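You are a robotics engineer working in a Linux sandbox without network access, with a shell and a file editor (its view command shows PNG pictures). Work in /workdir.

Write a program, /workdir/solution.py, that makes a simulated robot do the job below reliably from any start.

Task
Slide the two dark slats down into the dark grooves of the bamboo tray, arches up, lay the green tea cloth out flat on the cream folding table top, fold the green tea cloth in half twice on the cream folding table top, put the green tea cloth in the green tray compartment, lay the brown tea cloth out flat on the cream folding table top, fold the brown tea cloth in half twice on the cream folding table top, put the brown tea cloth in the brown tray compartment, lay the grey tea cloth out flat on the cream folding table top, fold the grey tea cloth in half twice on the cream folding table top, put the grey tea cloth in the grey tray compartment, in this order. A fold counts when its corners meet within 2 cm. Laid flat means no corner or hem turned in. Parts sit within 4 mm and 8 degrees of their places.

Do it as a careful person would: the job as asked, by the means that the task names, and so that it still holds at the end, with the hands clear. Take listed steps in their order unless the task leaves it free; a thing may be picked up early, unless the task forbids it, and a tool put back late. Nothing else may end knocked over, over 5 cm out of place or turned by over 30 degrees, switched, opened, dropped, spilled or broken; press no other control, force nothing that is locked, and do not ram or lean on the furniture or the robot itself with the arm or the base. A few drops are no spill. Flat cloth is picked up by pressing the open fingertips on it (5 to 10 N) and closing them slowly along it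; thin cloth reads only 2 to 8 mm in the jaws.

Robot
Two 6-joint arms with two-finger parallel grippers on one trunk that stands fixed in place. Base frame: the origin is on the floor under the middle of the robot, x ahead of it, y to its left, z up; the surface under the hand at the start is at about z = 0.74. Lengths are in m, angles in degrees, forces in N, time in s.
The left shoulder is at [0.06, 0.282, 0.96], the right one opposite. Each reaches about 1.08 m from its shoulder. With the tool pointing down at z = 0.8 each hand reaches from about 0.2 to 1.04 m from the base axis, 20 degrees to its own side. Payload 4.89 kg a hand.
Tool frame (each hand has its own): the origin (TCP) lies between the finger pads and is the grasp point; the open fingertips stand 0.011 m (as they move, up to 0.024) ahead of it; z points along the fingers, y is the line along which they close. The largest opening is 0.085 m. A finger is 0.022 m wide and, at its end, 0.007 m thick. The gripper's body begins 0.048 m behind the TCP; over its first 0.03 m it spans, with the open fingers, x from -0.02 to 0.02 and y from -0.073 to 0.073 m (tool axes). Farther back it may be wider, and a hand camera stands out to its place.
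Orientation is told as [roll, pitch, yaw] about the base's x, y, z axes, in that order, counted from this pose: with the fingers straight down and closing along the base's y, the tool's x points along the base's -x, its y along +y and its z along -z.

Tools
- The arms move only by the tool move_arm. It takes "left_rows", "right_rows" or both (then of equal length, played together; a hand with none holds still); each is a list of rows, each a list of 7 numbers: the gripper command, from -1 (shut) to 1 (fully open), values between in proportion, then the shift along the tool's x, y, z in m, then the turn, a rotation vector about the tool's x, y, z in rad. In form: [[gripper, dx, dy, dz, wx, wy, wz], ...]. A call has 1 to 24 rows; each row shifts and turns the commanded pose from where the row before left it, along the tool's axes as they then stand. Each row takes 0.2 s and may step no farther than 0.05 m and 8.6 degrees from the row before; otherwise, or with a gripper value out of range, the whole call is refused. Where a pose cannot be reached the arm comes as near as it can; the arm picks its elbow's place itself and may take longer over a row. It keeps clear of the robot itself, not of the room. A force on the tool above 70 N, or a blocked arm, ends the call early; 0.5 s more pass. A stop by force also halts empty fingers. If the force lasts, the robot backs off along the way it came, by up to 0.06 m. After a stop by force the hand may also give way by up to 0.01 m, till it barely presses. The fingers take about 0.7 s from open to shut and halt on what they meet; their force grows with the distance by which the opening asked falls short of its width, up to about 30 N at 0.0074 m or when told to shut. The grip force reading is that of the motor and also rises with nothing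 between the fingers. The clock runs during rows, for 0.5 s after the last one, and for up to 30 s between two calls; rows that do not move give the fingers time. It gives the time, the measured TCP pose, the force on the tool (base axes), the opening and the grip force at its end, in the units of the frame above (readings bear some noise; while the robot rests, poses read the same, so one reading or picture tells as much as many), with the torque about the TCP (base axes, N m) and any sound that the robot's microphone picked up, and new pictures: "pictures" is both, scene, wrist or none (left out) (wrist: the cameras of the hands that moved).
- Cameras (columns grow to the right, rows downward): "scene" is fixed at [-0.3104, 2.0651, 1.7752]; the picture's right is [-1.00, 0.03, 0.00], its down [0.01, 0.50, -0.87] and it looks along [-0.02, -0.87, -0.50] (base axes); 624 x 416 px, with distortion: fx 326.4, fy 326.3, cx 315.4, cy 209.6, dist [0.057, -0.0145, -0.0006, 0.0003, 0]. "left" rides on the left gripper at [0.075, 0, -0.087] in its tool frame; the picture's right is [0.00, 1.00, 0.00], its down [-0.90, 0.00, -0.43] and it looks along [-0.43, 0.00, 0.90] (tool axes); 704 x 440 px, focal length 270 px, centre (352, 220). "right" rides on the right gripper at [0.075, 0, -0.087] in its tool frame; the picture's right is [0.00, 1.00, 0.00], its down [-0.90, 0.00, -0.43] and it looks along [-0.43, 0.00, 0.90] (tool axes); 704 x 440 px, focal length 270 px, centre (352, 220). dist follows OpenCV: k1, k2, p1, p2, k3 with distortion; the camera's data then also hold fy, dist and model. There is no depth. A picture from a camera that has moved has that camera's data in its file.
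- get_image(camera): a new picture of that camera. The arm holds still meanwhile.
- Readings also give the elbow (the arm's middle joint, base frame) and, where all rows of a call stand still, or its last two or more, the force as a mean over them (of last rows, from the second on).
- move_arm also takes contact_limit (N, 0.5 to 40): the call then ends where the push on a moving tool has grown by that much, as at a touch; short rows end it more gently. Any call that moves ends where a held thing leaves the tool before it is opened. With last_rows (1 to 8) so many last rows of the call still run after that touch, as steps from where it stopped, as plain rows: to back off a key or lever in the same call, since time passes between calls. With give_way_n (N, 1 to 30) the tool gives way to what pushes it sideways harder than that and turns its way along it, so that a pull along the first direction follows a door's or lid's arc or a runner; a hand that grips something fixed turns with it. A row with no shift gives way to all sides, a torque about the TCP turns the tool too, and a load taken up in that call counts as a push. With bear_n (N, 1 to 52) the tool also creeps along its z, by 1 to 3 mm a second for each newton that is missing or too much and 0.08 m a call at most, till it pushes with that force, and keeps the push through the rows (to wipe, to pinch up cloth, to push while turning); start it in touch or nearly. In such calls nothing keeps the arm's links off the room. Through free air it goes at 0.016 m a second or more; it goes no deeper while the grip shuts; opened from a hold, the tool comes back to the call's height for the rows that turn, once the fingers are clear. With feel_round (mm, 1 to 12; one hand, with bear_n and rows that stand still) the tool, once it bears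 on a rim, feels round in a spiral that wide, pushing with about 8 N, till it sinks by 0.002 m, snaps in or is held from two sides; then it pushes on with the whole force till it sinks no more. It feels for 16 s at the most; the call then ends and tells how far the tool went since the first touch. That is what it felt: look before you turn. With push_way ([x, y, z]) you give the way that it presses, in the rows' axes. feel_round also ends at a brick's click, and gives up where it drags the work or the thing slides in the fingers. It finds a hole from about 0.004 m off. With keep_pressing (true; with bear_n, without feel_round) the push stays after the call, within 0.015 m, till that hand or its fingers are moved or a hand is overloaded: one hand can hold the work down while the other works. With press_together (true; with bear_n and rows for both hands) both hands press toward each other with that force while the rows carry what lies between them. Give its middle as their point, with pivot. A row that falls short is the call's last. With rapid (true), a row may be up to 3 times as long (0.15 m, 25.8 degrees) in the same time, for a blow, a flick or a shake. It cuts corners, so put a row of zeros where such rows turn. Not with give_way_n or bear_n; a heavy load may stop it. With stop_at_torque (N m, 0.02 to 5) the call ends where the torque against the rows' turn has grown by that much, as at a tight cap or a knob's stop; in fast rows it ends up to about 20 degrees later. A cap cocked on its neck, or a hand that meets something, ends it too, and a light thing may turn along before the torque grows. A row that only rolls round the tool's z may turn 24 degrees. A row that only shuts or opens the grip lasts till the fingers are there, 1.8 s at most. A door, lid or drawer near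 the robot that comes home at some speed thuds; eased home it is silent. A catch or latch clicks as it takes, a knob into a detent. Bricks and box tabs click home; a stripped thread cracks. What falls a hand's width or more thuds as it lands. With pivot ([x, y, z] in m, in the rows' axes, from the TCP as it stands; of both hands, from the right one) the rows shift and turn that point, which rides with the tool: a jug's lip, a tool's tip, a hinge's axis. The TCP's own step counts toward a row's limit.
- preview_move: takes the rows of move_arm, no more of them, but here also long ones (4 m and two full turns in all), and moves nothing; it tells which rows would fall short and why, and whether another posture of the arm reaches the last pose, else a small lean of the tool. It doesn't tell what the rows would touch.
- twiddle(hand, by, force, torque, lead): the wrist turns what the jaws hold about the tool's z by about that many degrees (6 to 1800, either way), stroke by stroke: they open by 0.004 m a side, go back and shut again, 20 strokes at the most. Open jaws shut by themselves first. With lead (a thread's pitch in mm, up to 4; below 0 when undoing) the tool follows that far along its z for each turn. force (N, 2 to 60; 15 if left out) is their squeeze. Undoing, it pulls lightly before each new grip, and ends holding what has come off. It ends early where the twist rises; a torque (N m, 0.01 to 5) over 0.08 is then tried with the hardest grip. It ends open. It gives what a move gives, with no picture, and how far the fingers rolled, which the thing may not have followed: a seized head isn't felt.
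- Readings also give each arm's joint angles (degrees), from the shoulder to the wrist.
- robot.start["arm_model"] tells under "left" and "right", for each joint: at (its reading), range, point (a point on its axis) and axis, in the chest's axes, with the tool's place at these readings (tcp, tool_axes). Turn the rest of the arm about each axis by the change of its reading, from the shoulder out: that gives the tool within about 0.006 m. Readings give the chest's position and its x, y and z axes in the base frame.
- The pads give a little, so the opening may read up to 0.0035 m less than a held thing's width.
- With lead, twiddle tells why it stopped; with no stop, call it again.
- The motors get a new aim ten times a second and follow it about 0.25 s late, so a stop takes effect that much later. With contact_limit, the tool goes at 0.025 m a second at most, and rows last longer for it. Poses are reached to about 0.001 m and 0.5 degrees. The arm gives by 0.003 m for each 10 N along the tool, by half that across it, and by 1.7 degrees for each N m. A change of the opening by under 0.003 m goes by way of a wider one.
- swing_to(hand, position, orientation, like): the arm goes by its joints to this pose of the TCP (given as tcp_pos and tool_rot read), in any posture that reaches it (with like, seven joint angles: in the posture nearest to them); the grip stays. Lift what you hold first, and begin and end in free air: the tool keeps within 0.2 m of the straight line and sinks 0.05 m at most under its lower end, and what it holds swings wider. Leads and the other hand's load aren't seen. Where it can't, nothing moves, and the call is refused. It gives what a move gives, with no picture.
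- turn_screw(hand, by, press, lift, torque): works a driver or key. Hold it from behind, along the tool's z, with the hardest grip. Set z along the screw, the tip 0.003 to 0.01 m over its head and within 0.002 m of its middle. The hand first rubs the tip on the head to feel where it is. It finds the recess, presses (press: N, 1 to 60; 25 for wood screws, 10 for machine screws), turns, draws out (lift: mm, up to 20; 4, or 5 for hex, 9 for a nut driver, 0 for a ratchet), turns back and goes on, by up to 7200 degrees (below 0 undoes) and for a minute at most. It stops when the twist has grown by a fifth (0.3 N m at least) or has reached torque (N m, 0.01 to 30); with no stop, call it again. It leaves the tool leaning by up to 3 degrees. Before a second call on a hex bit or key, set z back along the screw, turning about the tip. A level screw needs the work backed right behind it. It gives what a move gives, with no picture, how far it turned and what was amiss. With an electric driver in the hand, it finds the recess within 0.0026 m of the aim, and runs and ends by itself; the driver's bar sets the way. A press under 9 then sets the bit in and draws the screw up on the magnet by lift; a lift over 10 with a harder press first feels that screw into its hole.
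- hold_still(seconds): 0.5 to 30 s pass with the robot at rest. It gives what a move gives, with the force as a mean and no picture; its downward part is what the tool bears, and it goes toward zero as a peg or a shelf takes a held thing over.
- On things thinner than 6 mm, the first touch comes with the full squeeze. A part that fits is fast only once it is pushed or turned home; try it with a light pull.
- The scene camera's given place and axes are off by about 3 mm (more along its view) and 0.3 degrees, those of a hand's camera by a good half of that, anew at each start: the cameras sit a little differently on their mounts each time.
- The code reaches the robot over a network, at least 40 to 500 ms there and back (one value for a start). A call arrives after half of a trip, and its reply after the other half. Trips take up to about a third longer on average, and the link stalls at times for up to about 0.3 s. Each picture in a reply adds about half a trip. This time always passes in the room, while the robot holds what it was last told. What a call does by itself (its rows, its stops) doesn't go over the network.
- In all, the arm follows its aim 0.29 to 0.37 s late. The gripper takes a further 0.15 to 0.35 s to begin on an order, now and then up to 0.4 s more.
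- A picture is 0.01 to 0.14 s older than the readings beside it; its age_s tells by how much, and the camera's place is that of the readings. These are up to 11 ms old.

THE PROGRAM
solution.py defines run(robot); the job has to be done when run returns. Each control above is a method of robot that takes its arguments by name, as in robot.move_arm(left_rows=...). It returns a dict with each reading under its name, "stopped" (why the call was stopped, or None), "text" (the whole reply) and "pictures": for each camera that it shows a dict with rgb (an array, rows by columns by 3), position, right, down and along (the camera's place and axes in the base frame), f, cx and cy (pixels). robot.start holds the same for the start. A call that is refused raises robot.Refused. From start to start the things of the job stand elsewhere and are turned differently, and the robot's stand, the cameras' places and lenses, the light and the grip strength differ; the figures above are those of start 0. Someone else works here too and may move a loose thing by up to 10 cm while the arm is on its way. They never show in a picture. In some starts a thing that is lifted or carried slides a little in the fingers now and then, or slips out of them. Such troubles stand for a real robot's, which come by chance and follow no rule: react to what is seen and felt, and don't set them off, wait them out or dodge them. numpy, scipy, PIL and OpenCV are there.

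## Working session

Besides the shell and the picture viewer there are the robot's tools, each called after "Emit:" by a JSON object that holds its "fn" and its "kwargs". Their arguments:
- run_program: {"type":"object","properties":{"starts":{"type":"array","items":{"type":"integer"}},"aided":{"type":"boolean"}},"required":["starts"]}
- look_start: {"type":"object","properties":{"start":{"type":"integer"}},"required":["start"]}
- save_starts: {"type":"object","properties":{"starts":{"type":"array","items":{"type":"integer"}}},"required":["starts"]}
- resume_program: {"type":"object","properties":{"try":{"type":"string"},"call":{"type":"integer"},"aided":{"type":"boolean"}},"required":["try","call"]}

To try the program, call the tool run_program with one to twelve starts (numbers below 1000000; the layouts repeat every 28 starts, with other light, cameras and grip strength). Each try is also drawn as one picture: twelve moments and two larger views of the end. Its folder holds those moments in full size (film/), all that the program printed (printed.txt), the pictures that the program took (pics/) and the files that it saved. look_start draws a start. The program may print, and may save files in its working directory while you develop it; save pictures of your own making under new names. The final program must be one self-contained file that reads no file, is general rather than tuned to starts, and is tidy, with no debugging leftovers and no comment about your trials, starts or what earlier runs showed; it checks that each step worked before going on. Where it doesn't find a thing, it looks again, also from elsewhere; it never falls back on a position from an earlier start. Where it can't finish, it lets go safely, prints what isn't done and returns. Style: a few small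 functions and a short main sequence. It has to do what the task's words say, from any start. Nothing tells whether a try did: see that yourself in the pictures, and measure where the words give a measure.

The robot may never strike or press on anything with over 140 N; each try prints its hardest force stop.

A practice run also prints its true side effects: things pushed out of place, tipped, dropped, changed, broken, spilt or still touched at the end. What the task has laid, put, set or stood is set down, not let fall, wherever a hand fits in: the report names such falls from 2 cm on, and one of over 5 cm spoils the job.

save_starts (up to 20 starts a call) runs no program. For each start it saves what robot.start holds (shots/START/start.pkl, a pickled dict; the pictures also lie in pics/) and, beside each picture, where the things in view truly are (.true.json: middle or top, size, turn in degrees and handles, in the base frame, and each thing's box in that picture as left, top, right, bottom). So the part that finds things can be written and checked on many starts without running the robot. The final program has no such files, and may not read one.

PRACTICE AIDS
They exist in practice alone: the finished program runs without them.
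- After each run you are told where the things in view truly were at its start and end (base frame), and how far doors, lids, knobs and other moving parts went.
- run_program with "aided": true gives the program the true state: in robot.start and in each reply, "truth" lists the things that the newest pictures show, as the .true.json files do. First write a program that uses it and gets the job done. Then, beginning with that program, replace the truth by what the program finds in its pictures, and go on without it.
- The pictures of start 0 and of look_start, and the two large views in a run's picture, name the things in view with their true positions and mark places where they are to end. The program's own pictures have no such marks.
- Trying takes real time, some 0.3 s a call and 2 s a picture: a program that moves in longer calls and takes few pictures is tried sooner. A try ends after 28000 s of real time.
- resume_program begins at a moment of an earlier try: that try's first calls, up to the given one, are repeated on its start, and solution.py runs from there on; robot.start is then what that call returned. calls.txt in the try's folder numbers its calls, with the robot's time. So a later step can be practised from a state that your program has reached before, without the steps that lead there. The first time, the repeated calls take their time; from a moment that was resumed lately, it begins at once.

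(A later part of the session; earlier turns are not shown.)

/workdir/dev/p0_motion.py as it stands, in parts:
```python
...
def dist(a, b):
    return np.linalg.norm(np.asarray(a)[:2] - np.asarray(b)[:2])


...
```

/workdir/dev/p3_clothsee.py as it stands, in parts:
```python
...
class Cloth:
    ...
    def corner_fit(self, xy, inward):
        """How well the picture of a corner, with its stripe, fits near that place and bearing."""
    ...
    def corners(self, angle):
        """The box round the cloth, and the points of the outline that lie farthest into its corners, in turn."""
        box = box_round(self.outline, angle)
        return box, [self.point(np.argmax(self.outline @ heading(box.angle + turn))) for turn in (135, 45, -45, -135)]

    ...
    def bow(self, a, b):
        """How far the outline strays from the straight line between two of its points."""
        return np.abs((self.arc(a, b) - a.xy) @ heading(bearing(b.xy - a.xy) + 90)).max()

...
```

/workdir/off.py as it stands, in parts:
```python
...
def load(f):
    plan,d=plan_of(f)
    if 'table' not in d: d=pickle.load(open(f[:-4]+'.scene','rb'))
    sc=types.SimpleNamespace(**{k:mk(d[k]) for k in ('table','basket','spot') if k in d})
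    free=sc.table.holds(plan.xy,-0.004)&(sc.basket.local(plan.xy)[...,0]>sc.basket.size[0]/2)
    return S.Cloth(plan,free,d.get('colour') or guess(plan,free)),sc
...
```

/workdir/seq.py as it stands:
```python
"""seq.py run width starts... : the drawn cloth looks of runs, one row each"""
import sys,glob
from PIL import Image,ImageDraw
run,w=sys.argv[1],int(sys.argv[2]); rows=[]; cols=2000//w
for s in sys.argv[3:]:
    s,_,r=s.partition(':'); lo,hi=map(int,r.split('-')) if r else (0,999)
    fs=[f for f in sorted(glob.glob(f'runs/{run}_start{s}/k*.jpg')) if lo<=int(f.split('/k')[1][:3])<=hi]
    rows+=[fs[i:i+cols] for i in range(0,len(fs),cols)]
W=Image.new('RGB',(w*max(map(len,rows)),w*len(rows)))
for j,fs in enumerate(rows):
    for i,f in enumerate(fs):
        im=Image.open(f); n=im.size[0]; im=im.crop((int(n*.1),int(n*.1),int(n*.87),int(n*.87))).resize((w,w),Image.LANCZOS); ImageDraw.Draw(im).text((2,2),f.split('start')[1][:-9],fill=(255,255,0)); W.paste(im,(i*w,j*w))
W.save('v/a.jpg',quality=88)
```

View /workdir/runs/011_start5/film.png

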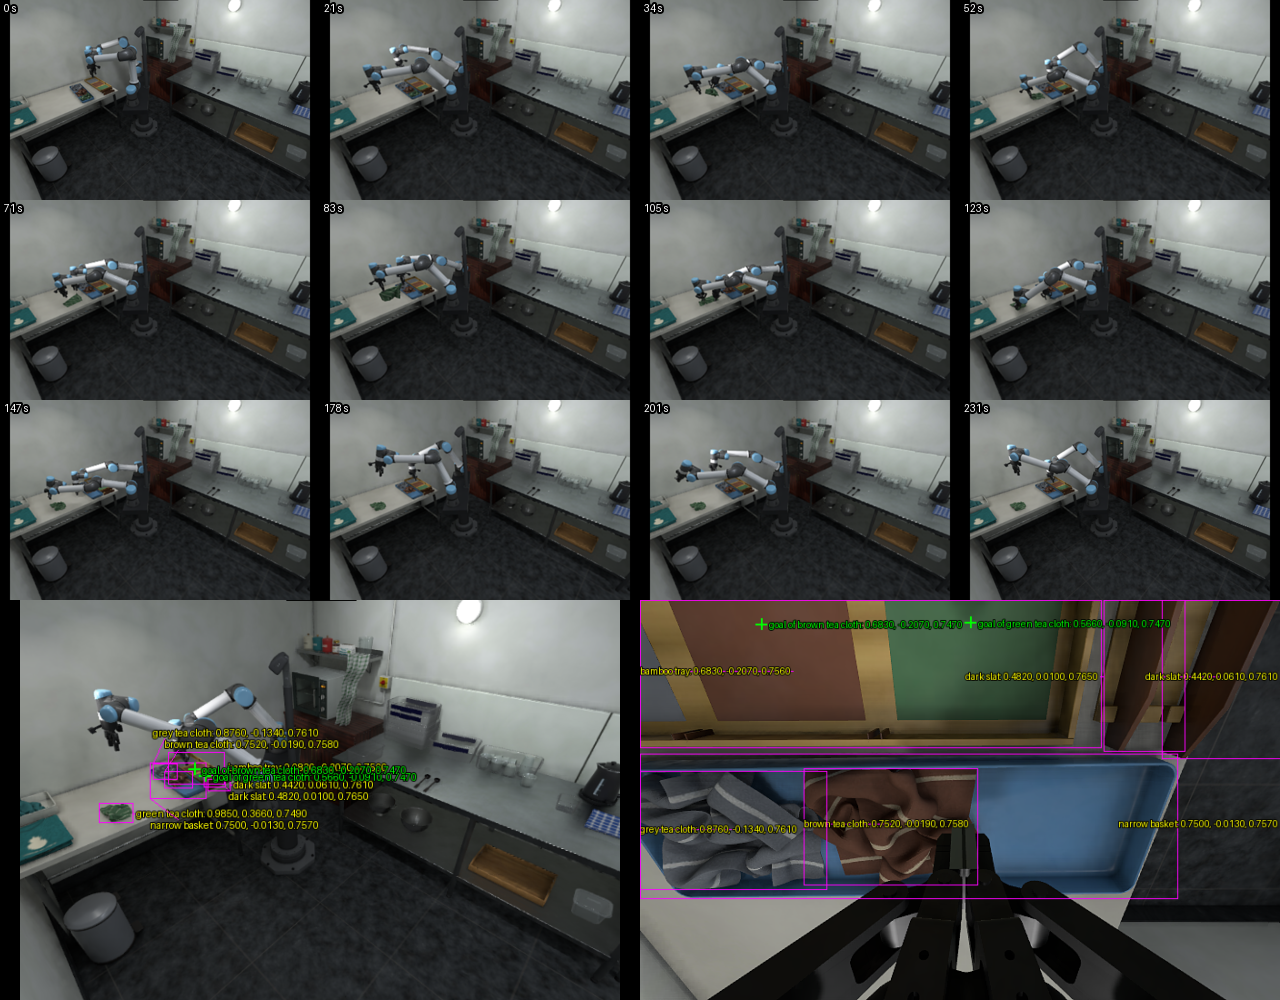

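```bash
cd /workdir
python3 seq.py 007 200 0 2 8 11; for s in 0; do grep -v '^  #' runs/007_start$s/log.txt | tr '\n' '|' | cut -c1-1200; echo; ls runs/007_start$s/pics/*.png | xargs -n1 basename | tr '\n' ' '; done
```

```text
green 0.025 0 Mon Dec 21 19:11:44 2026|k001_see area 0.394|box [0.225 0.162] 30.141 0.064|take ['left'] [np.float32(0.47)]|pinch {'left': 2.4}|k002_see area 0.416|box [0.145 0.296] 15.44 0.093|take ['right', 'left'] [np.float32(0.62), np.float32(0.35)]|pinch {'right': 0.7, 'left': 0.4}|k003_see area 0.417|box [0.143 0.297] 16.164 0.09|take ['right', 'left'] [np.float32(0.69), np.float32(0.53)]|pinch {'right': 2.0, 'left': 1.9}|k004_see area 0.363|box [0.145 0.241] 45.431 0.076|take ['right', 'left'] [0.65, np.float32(0.43)]|pinch {'right': 1.7, 'left': 1.9}|span 0.289|k005_see area 0.566|box [0.25  0.208] 24.28 0.089|take ['right', 'left'] [np.float32(0.73), np.float32(0.43)]|pinch {'right': 1.4, 'left': 1.5}|span 0.318|k006_see area 0.544|box [0.243 0.239] 25.033 0.126|take ['right', 'left'] [np.float32(0.26), np.float32(0.9)]|pinch {'right': 0.2, 'left': 1.9}|k007_see area 0.536|box [0.238 0.228] 22.726 0.122|take ['right', 'left'] [np.float32(0.31), np.float32(0.68)]|pinch {'right': 1.6, 'left': 1.8}|span 0.238|k008_see area 0.816|

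000_left.png 000_right.png 000_scene.png 015_left.png 031_left.png 043_left.png 062_left.png 071_left.png 072_right.png 076_left.png 077_right.png 082_left.png 091_left.png 092_right.png 095_left.png 096_right.png 101_left.png 112_left.png 121_left.png 122_right.png 125_left.png 126_right.png 131_left.png 
```

View /workdir/v/a.jpg

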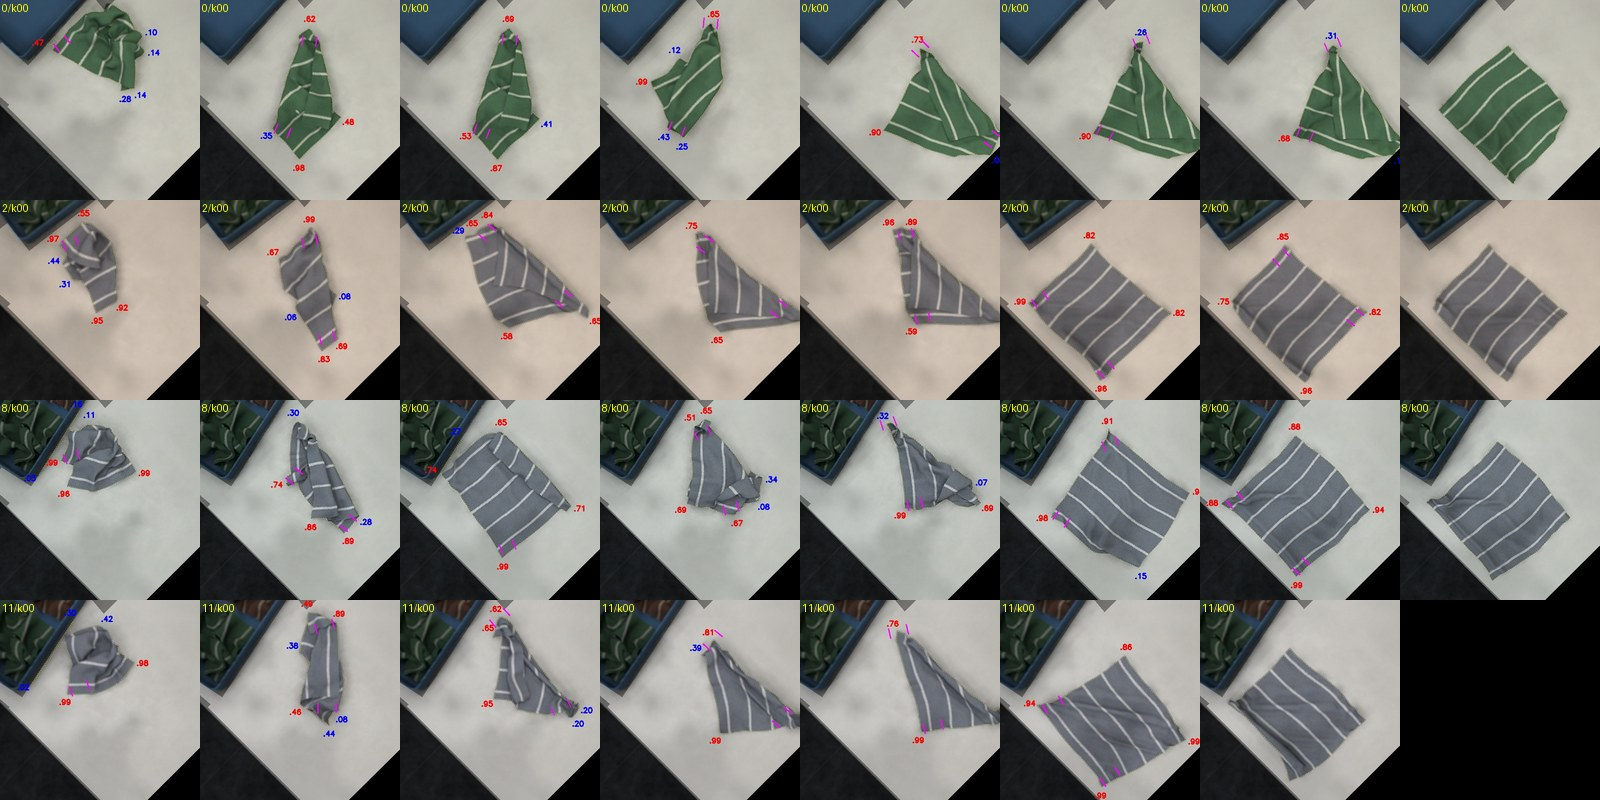

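```bash
cd /workdir; python3 - <<'E'
import cv2,numpy as np
ims=[]
for f in ['007_start0/pics/121_left','007_start0/pics/122_right','007_start0/pics/125_left','007_start0/pics/126_right']:
    im=cv2.imread(f'runs/{f}.png')[0:400,130:570]; ims.append(cv2.resize(np.clip(im*1.4,0,255).astype(np.uint8),None,fx=1.1,fy=1.1))
cv2.imwrite('v/a.jpg',np.hstack(ims))
E
```

```text
(no output)
```

View /workdir/v/a.jpg

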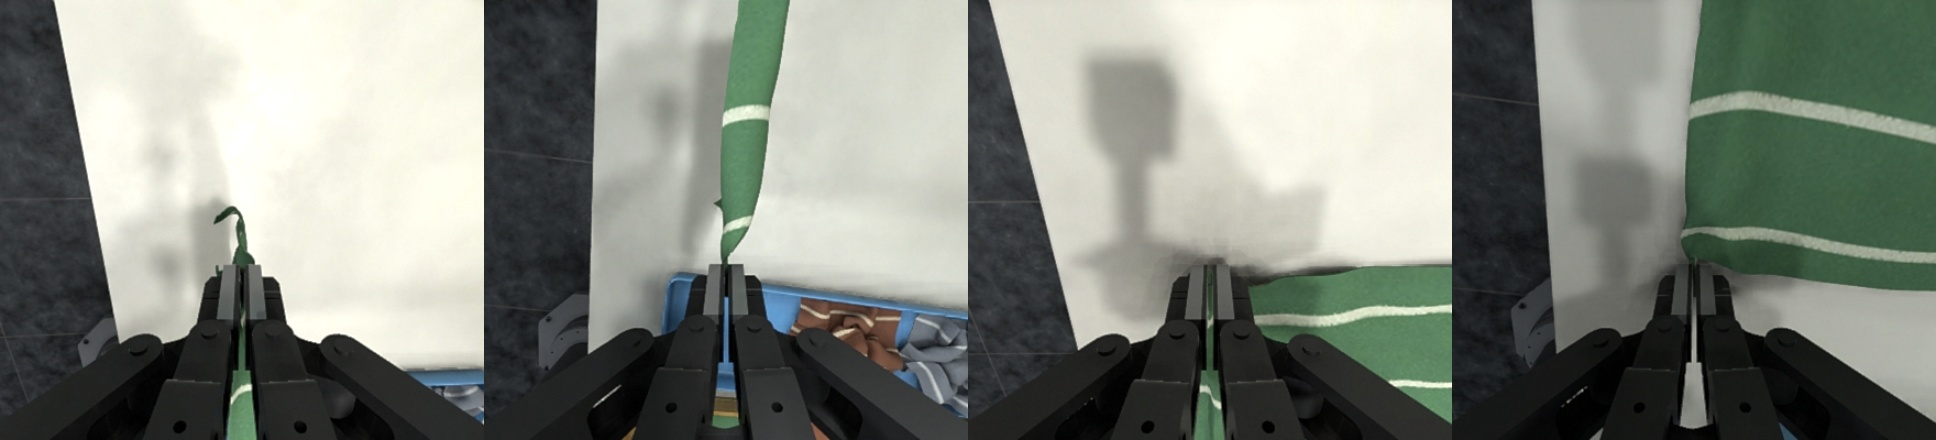

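```bash
cd /workdir; ls runs/010_start18/pics/*right.png runs/010_start21/pics/*right.png; python3 - <<'E'
import cv2,numpy as np,glob
rows=[]
for s in (18,21):
    r=sorted(glob.glob(f'runs/010_start{s}/pics/*right.png'))[-1]; n=int(r.split('/')[-1][:3])
    L=sorted(glob.glob(f'runs/010_start{s}/pics/*left.png')); nxt=[f for f in L if int(f.split('/')[-1][:3])>n][0]
    ims=[cv2.imread(f)[40:400,170:530] for f in (r.replace(f'{n:03d}_right',f'{n-1:03d}_left'),r)]+[cv2.imread(nxt)[100:280,262:442]]
    rows.append(np.hstack([cv2.resize(np.clip(im*1.35,0,255).astype(np.uint8),(520,520),interpolation=cv2.INTER_CUBIC) for im in ims]))
cv2.imwrite('v/a.jpg',np.vstack(rows))
E
cat > /tmp/t5.py <<'E'
import sys; sys.path.insert(0,'/workdir')
from off import *
S.log=lambda *a:None
for f in sorted(glob.glob('/workdir/runs/010_start*/k*.scene')):
    f=f[:-6]+'.pkl'; c,sc=load(f)
    if c.area/S.SIDE**2<0.9: continue
    box,cs=c.corners(45)
    sides=[S.dist(cs[k].xy,cs[k-1].xy) for k in range(4)]; dg=[S.dist(cs[k].xy,cs[k-2].xy)/2**.5 for k in range(2)]
    print(f[23:-9].ljust(8),'%.3f'%(c.area/S.SIDE**2),(np.array(sides)*1000).round().astype(int),(np.array(dg)*1000).round().astype(int),np.array([t.angle for t in cs]).round().astype(int),np.array([c.corner_fit(t.xy,t.inward)[0] for t in cs]).round(2),np.array([c.bow(cs[k],cs[k-1])*1000 for k in range(4)]).round().astype(int))
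E
timeout 280 python3 /tmp/t5.py
```

```text
runs/010_start18/pics/000_right.png
runs/010_start18/pics/016_right.png
runs/010_start18/pics/094_right.png
runs/010_start18/pics/108_right.png
runs/010_start21/pics/000_right.png
runs/010_start21/pics/016_right.png
runs/010_start21/pics/089_right.png
runs/010_start21/pics/104_right.png
0/k009   0.947 [240 238 227 240] [234 239] [97 80 90 70] [1.   0.67 1.   1.  ] [ 8 10 10  7]
0/k010   0.946 [241 236 229 241] [232 241] [97 83 88 70] [1.   0.81 1.   1.  ] [ 7  9 10  6]
0/k011   0.942 [240 237 228 237] [231 240] [97 87 80 67] [1.   0.98 0.94 1.  ] [ 7 10 10  6]
0/k012   0.960 [241 239 237 236] [233 244] [93 87 82 70] [1. 1. 1. 1.] [ 7  7 10  6]
0/k016   0.932 [231 240 226 234] [229 236] [ 88 104  90  69] [1.   0.93 1.   1.  ] [ 7 13 13  5]
10/k013  0.903 [239 229 199 238] [220 232] [107 114  98  48] [0.9  1.   0.99 0.41] [ 7 22  9 10]
10/k014  0.932 [238 231 210 237] [223 234] [127 109 107  58] [0.89 1.   0.99 0.98] [ 7 20  9  9]
10/k015  0.903 [212 236 228 244] [219 241] [ 89 101 116  72] [0.98 1.   0.96 0.98] [ 6  6 11  9]
11/k009  0.909 [242 228 217 225] [218 237] [ 91  95 101  89] [1.   1.   0.26 1.  ] [ 4  8 14 12]
11/k010  0.942 [242 231 233 231] [229 239] [91 95 86 84] [1.   1.   0.87 1.  ] [ 3  7 13  5]
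11/k014  0.918 [228 231 220 231] [230 224] [ 92  89 114  91] [1.   0.93 0.06 1.  ] [ 4  9 12 13]
11/k015  0.932 [232 241 239 222] [232 236] [ 72  64  93 116] [0.98 0.84 0.99 0.19] [10 13  8 12]
13/k008  0.943 [235 220 231 232] [233 226] [ 88 110  88  85] [0.91 0.52 1.   1.  ] [ 6 12 25  9]
13/k009  0.986 [243 231 243 232] [238 237] [90 99 89 82] [0.94 1.   0.98 1.  ] [ 5  8 20  9]
13/k010  0.926 [233 241 229 229] [231 235] [89 96 79 72] [0.87 1.   0.49 0.98] [ 7 12 14 11]
13/k011  0.987 [240 245 246 235] [240 243] [89 90 81 77] [0.96 1.   0.99 1.  ] [ 7 11 12 11]
13/k015  0.988 [235 236 240 238] [231 243] [128  95  91  79] [0.76 1.   0.97 1.  ] [ 5 13 11  8]
13/k016  0.995 [235 244 242 238] [236 244] [128 101  85  78] [0.72 1.   1.   1.  ] [ 3 11 11  8]
13/k017  0.955 [226 242 233 232] [231 236] [129  98  80  79] [0.65 1.   0.76 0.91] [ 5 14 11 10]
18/k008  0.960 [239 241 242 233] [237 240] [84 88 83 68] [1.   1.   1.   0.98] [ 4 10  8 11]
18/k016  0.955 [240 238 237 227] [240 231] [ 70  96 102  96] [1.   1.   0.99 1.  ] [ 3  8 12  8]
21/k006  0.903 [207 241 220 241] [235 220] [97 76 92 95] [1.   1.   0.99 0.04] [ 9 10 10 14]
21/k007  0.951 [233 240 234 239] [238 234] [100  78  87  84] [1. 1. 1. 1.] [10 11  8  4]
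26/k014  0.903 [227 228 226 221] [229 222] [ 55  83 115 127] [0.78 1.   0.95 0.99] [ 3 10 14 15]
26/k015  0.917 [223 229 233 226] [234 222] [ 63  84  96 128] [0.72 1.   1.   0.97] [ 3  9 11 14]
3/k009   0.901 [199 233 222 228] [206 234] [137  95 142  63] [0.03 1.   0.65 1.  ] [ 5 32 12  5]
3/k010   0.925 [203 234 225 228] [207 237] [144  95 147  66] [0.01 1.   0.77 1.  ] [ 5 31 11  7]
3/k011   0.918 [198 238 208 237] [200 240] [125  95 140  75] [0.06 1.   0.11 1.  ] [ 5 36 14 13]
3/k012   0.934 [204 238 221 231] [203 243] [141  89 145  71] [0.02 1.   0.53 1.  ] [ 6 31 16  8]
5/k008   0.909 [236 225 187 231] [228 210] [100 139  91  86] [1.   0.42 1.   1.  ] [ 9 32 14  9]
5/k010   0.926 [236 236 192 235] [235 214] [ 88 135  87  83] [1.   0.42 1.   1.  ] [ 5 30 11  7]
5/k011   0.905 [232 232 228 193] [211 230] [ 88  88 131  82] [1.   1.   0.49 1.  ] [ 7  6 31 13]
5/k012   0.924 [235 234 233 193] [212 235] [ 84  84 128  82] [1.   1.   0.49 1.  ] [ 8  5 32 11]
5/k018   0.929 [210 244 239 195] [202 239] [133  69 125  89] [0.07 1.   0.56 1.  ] [ 7 21 31 11]
```

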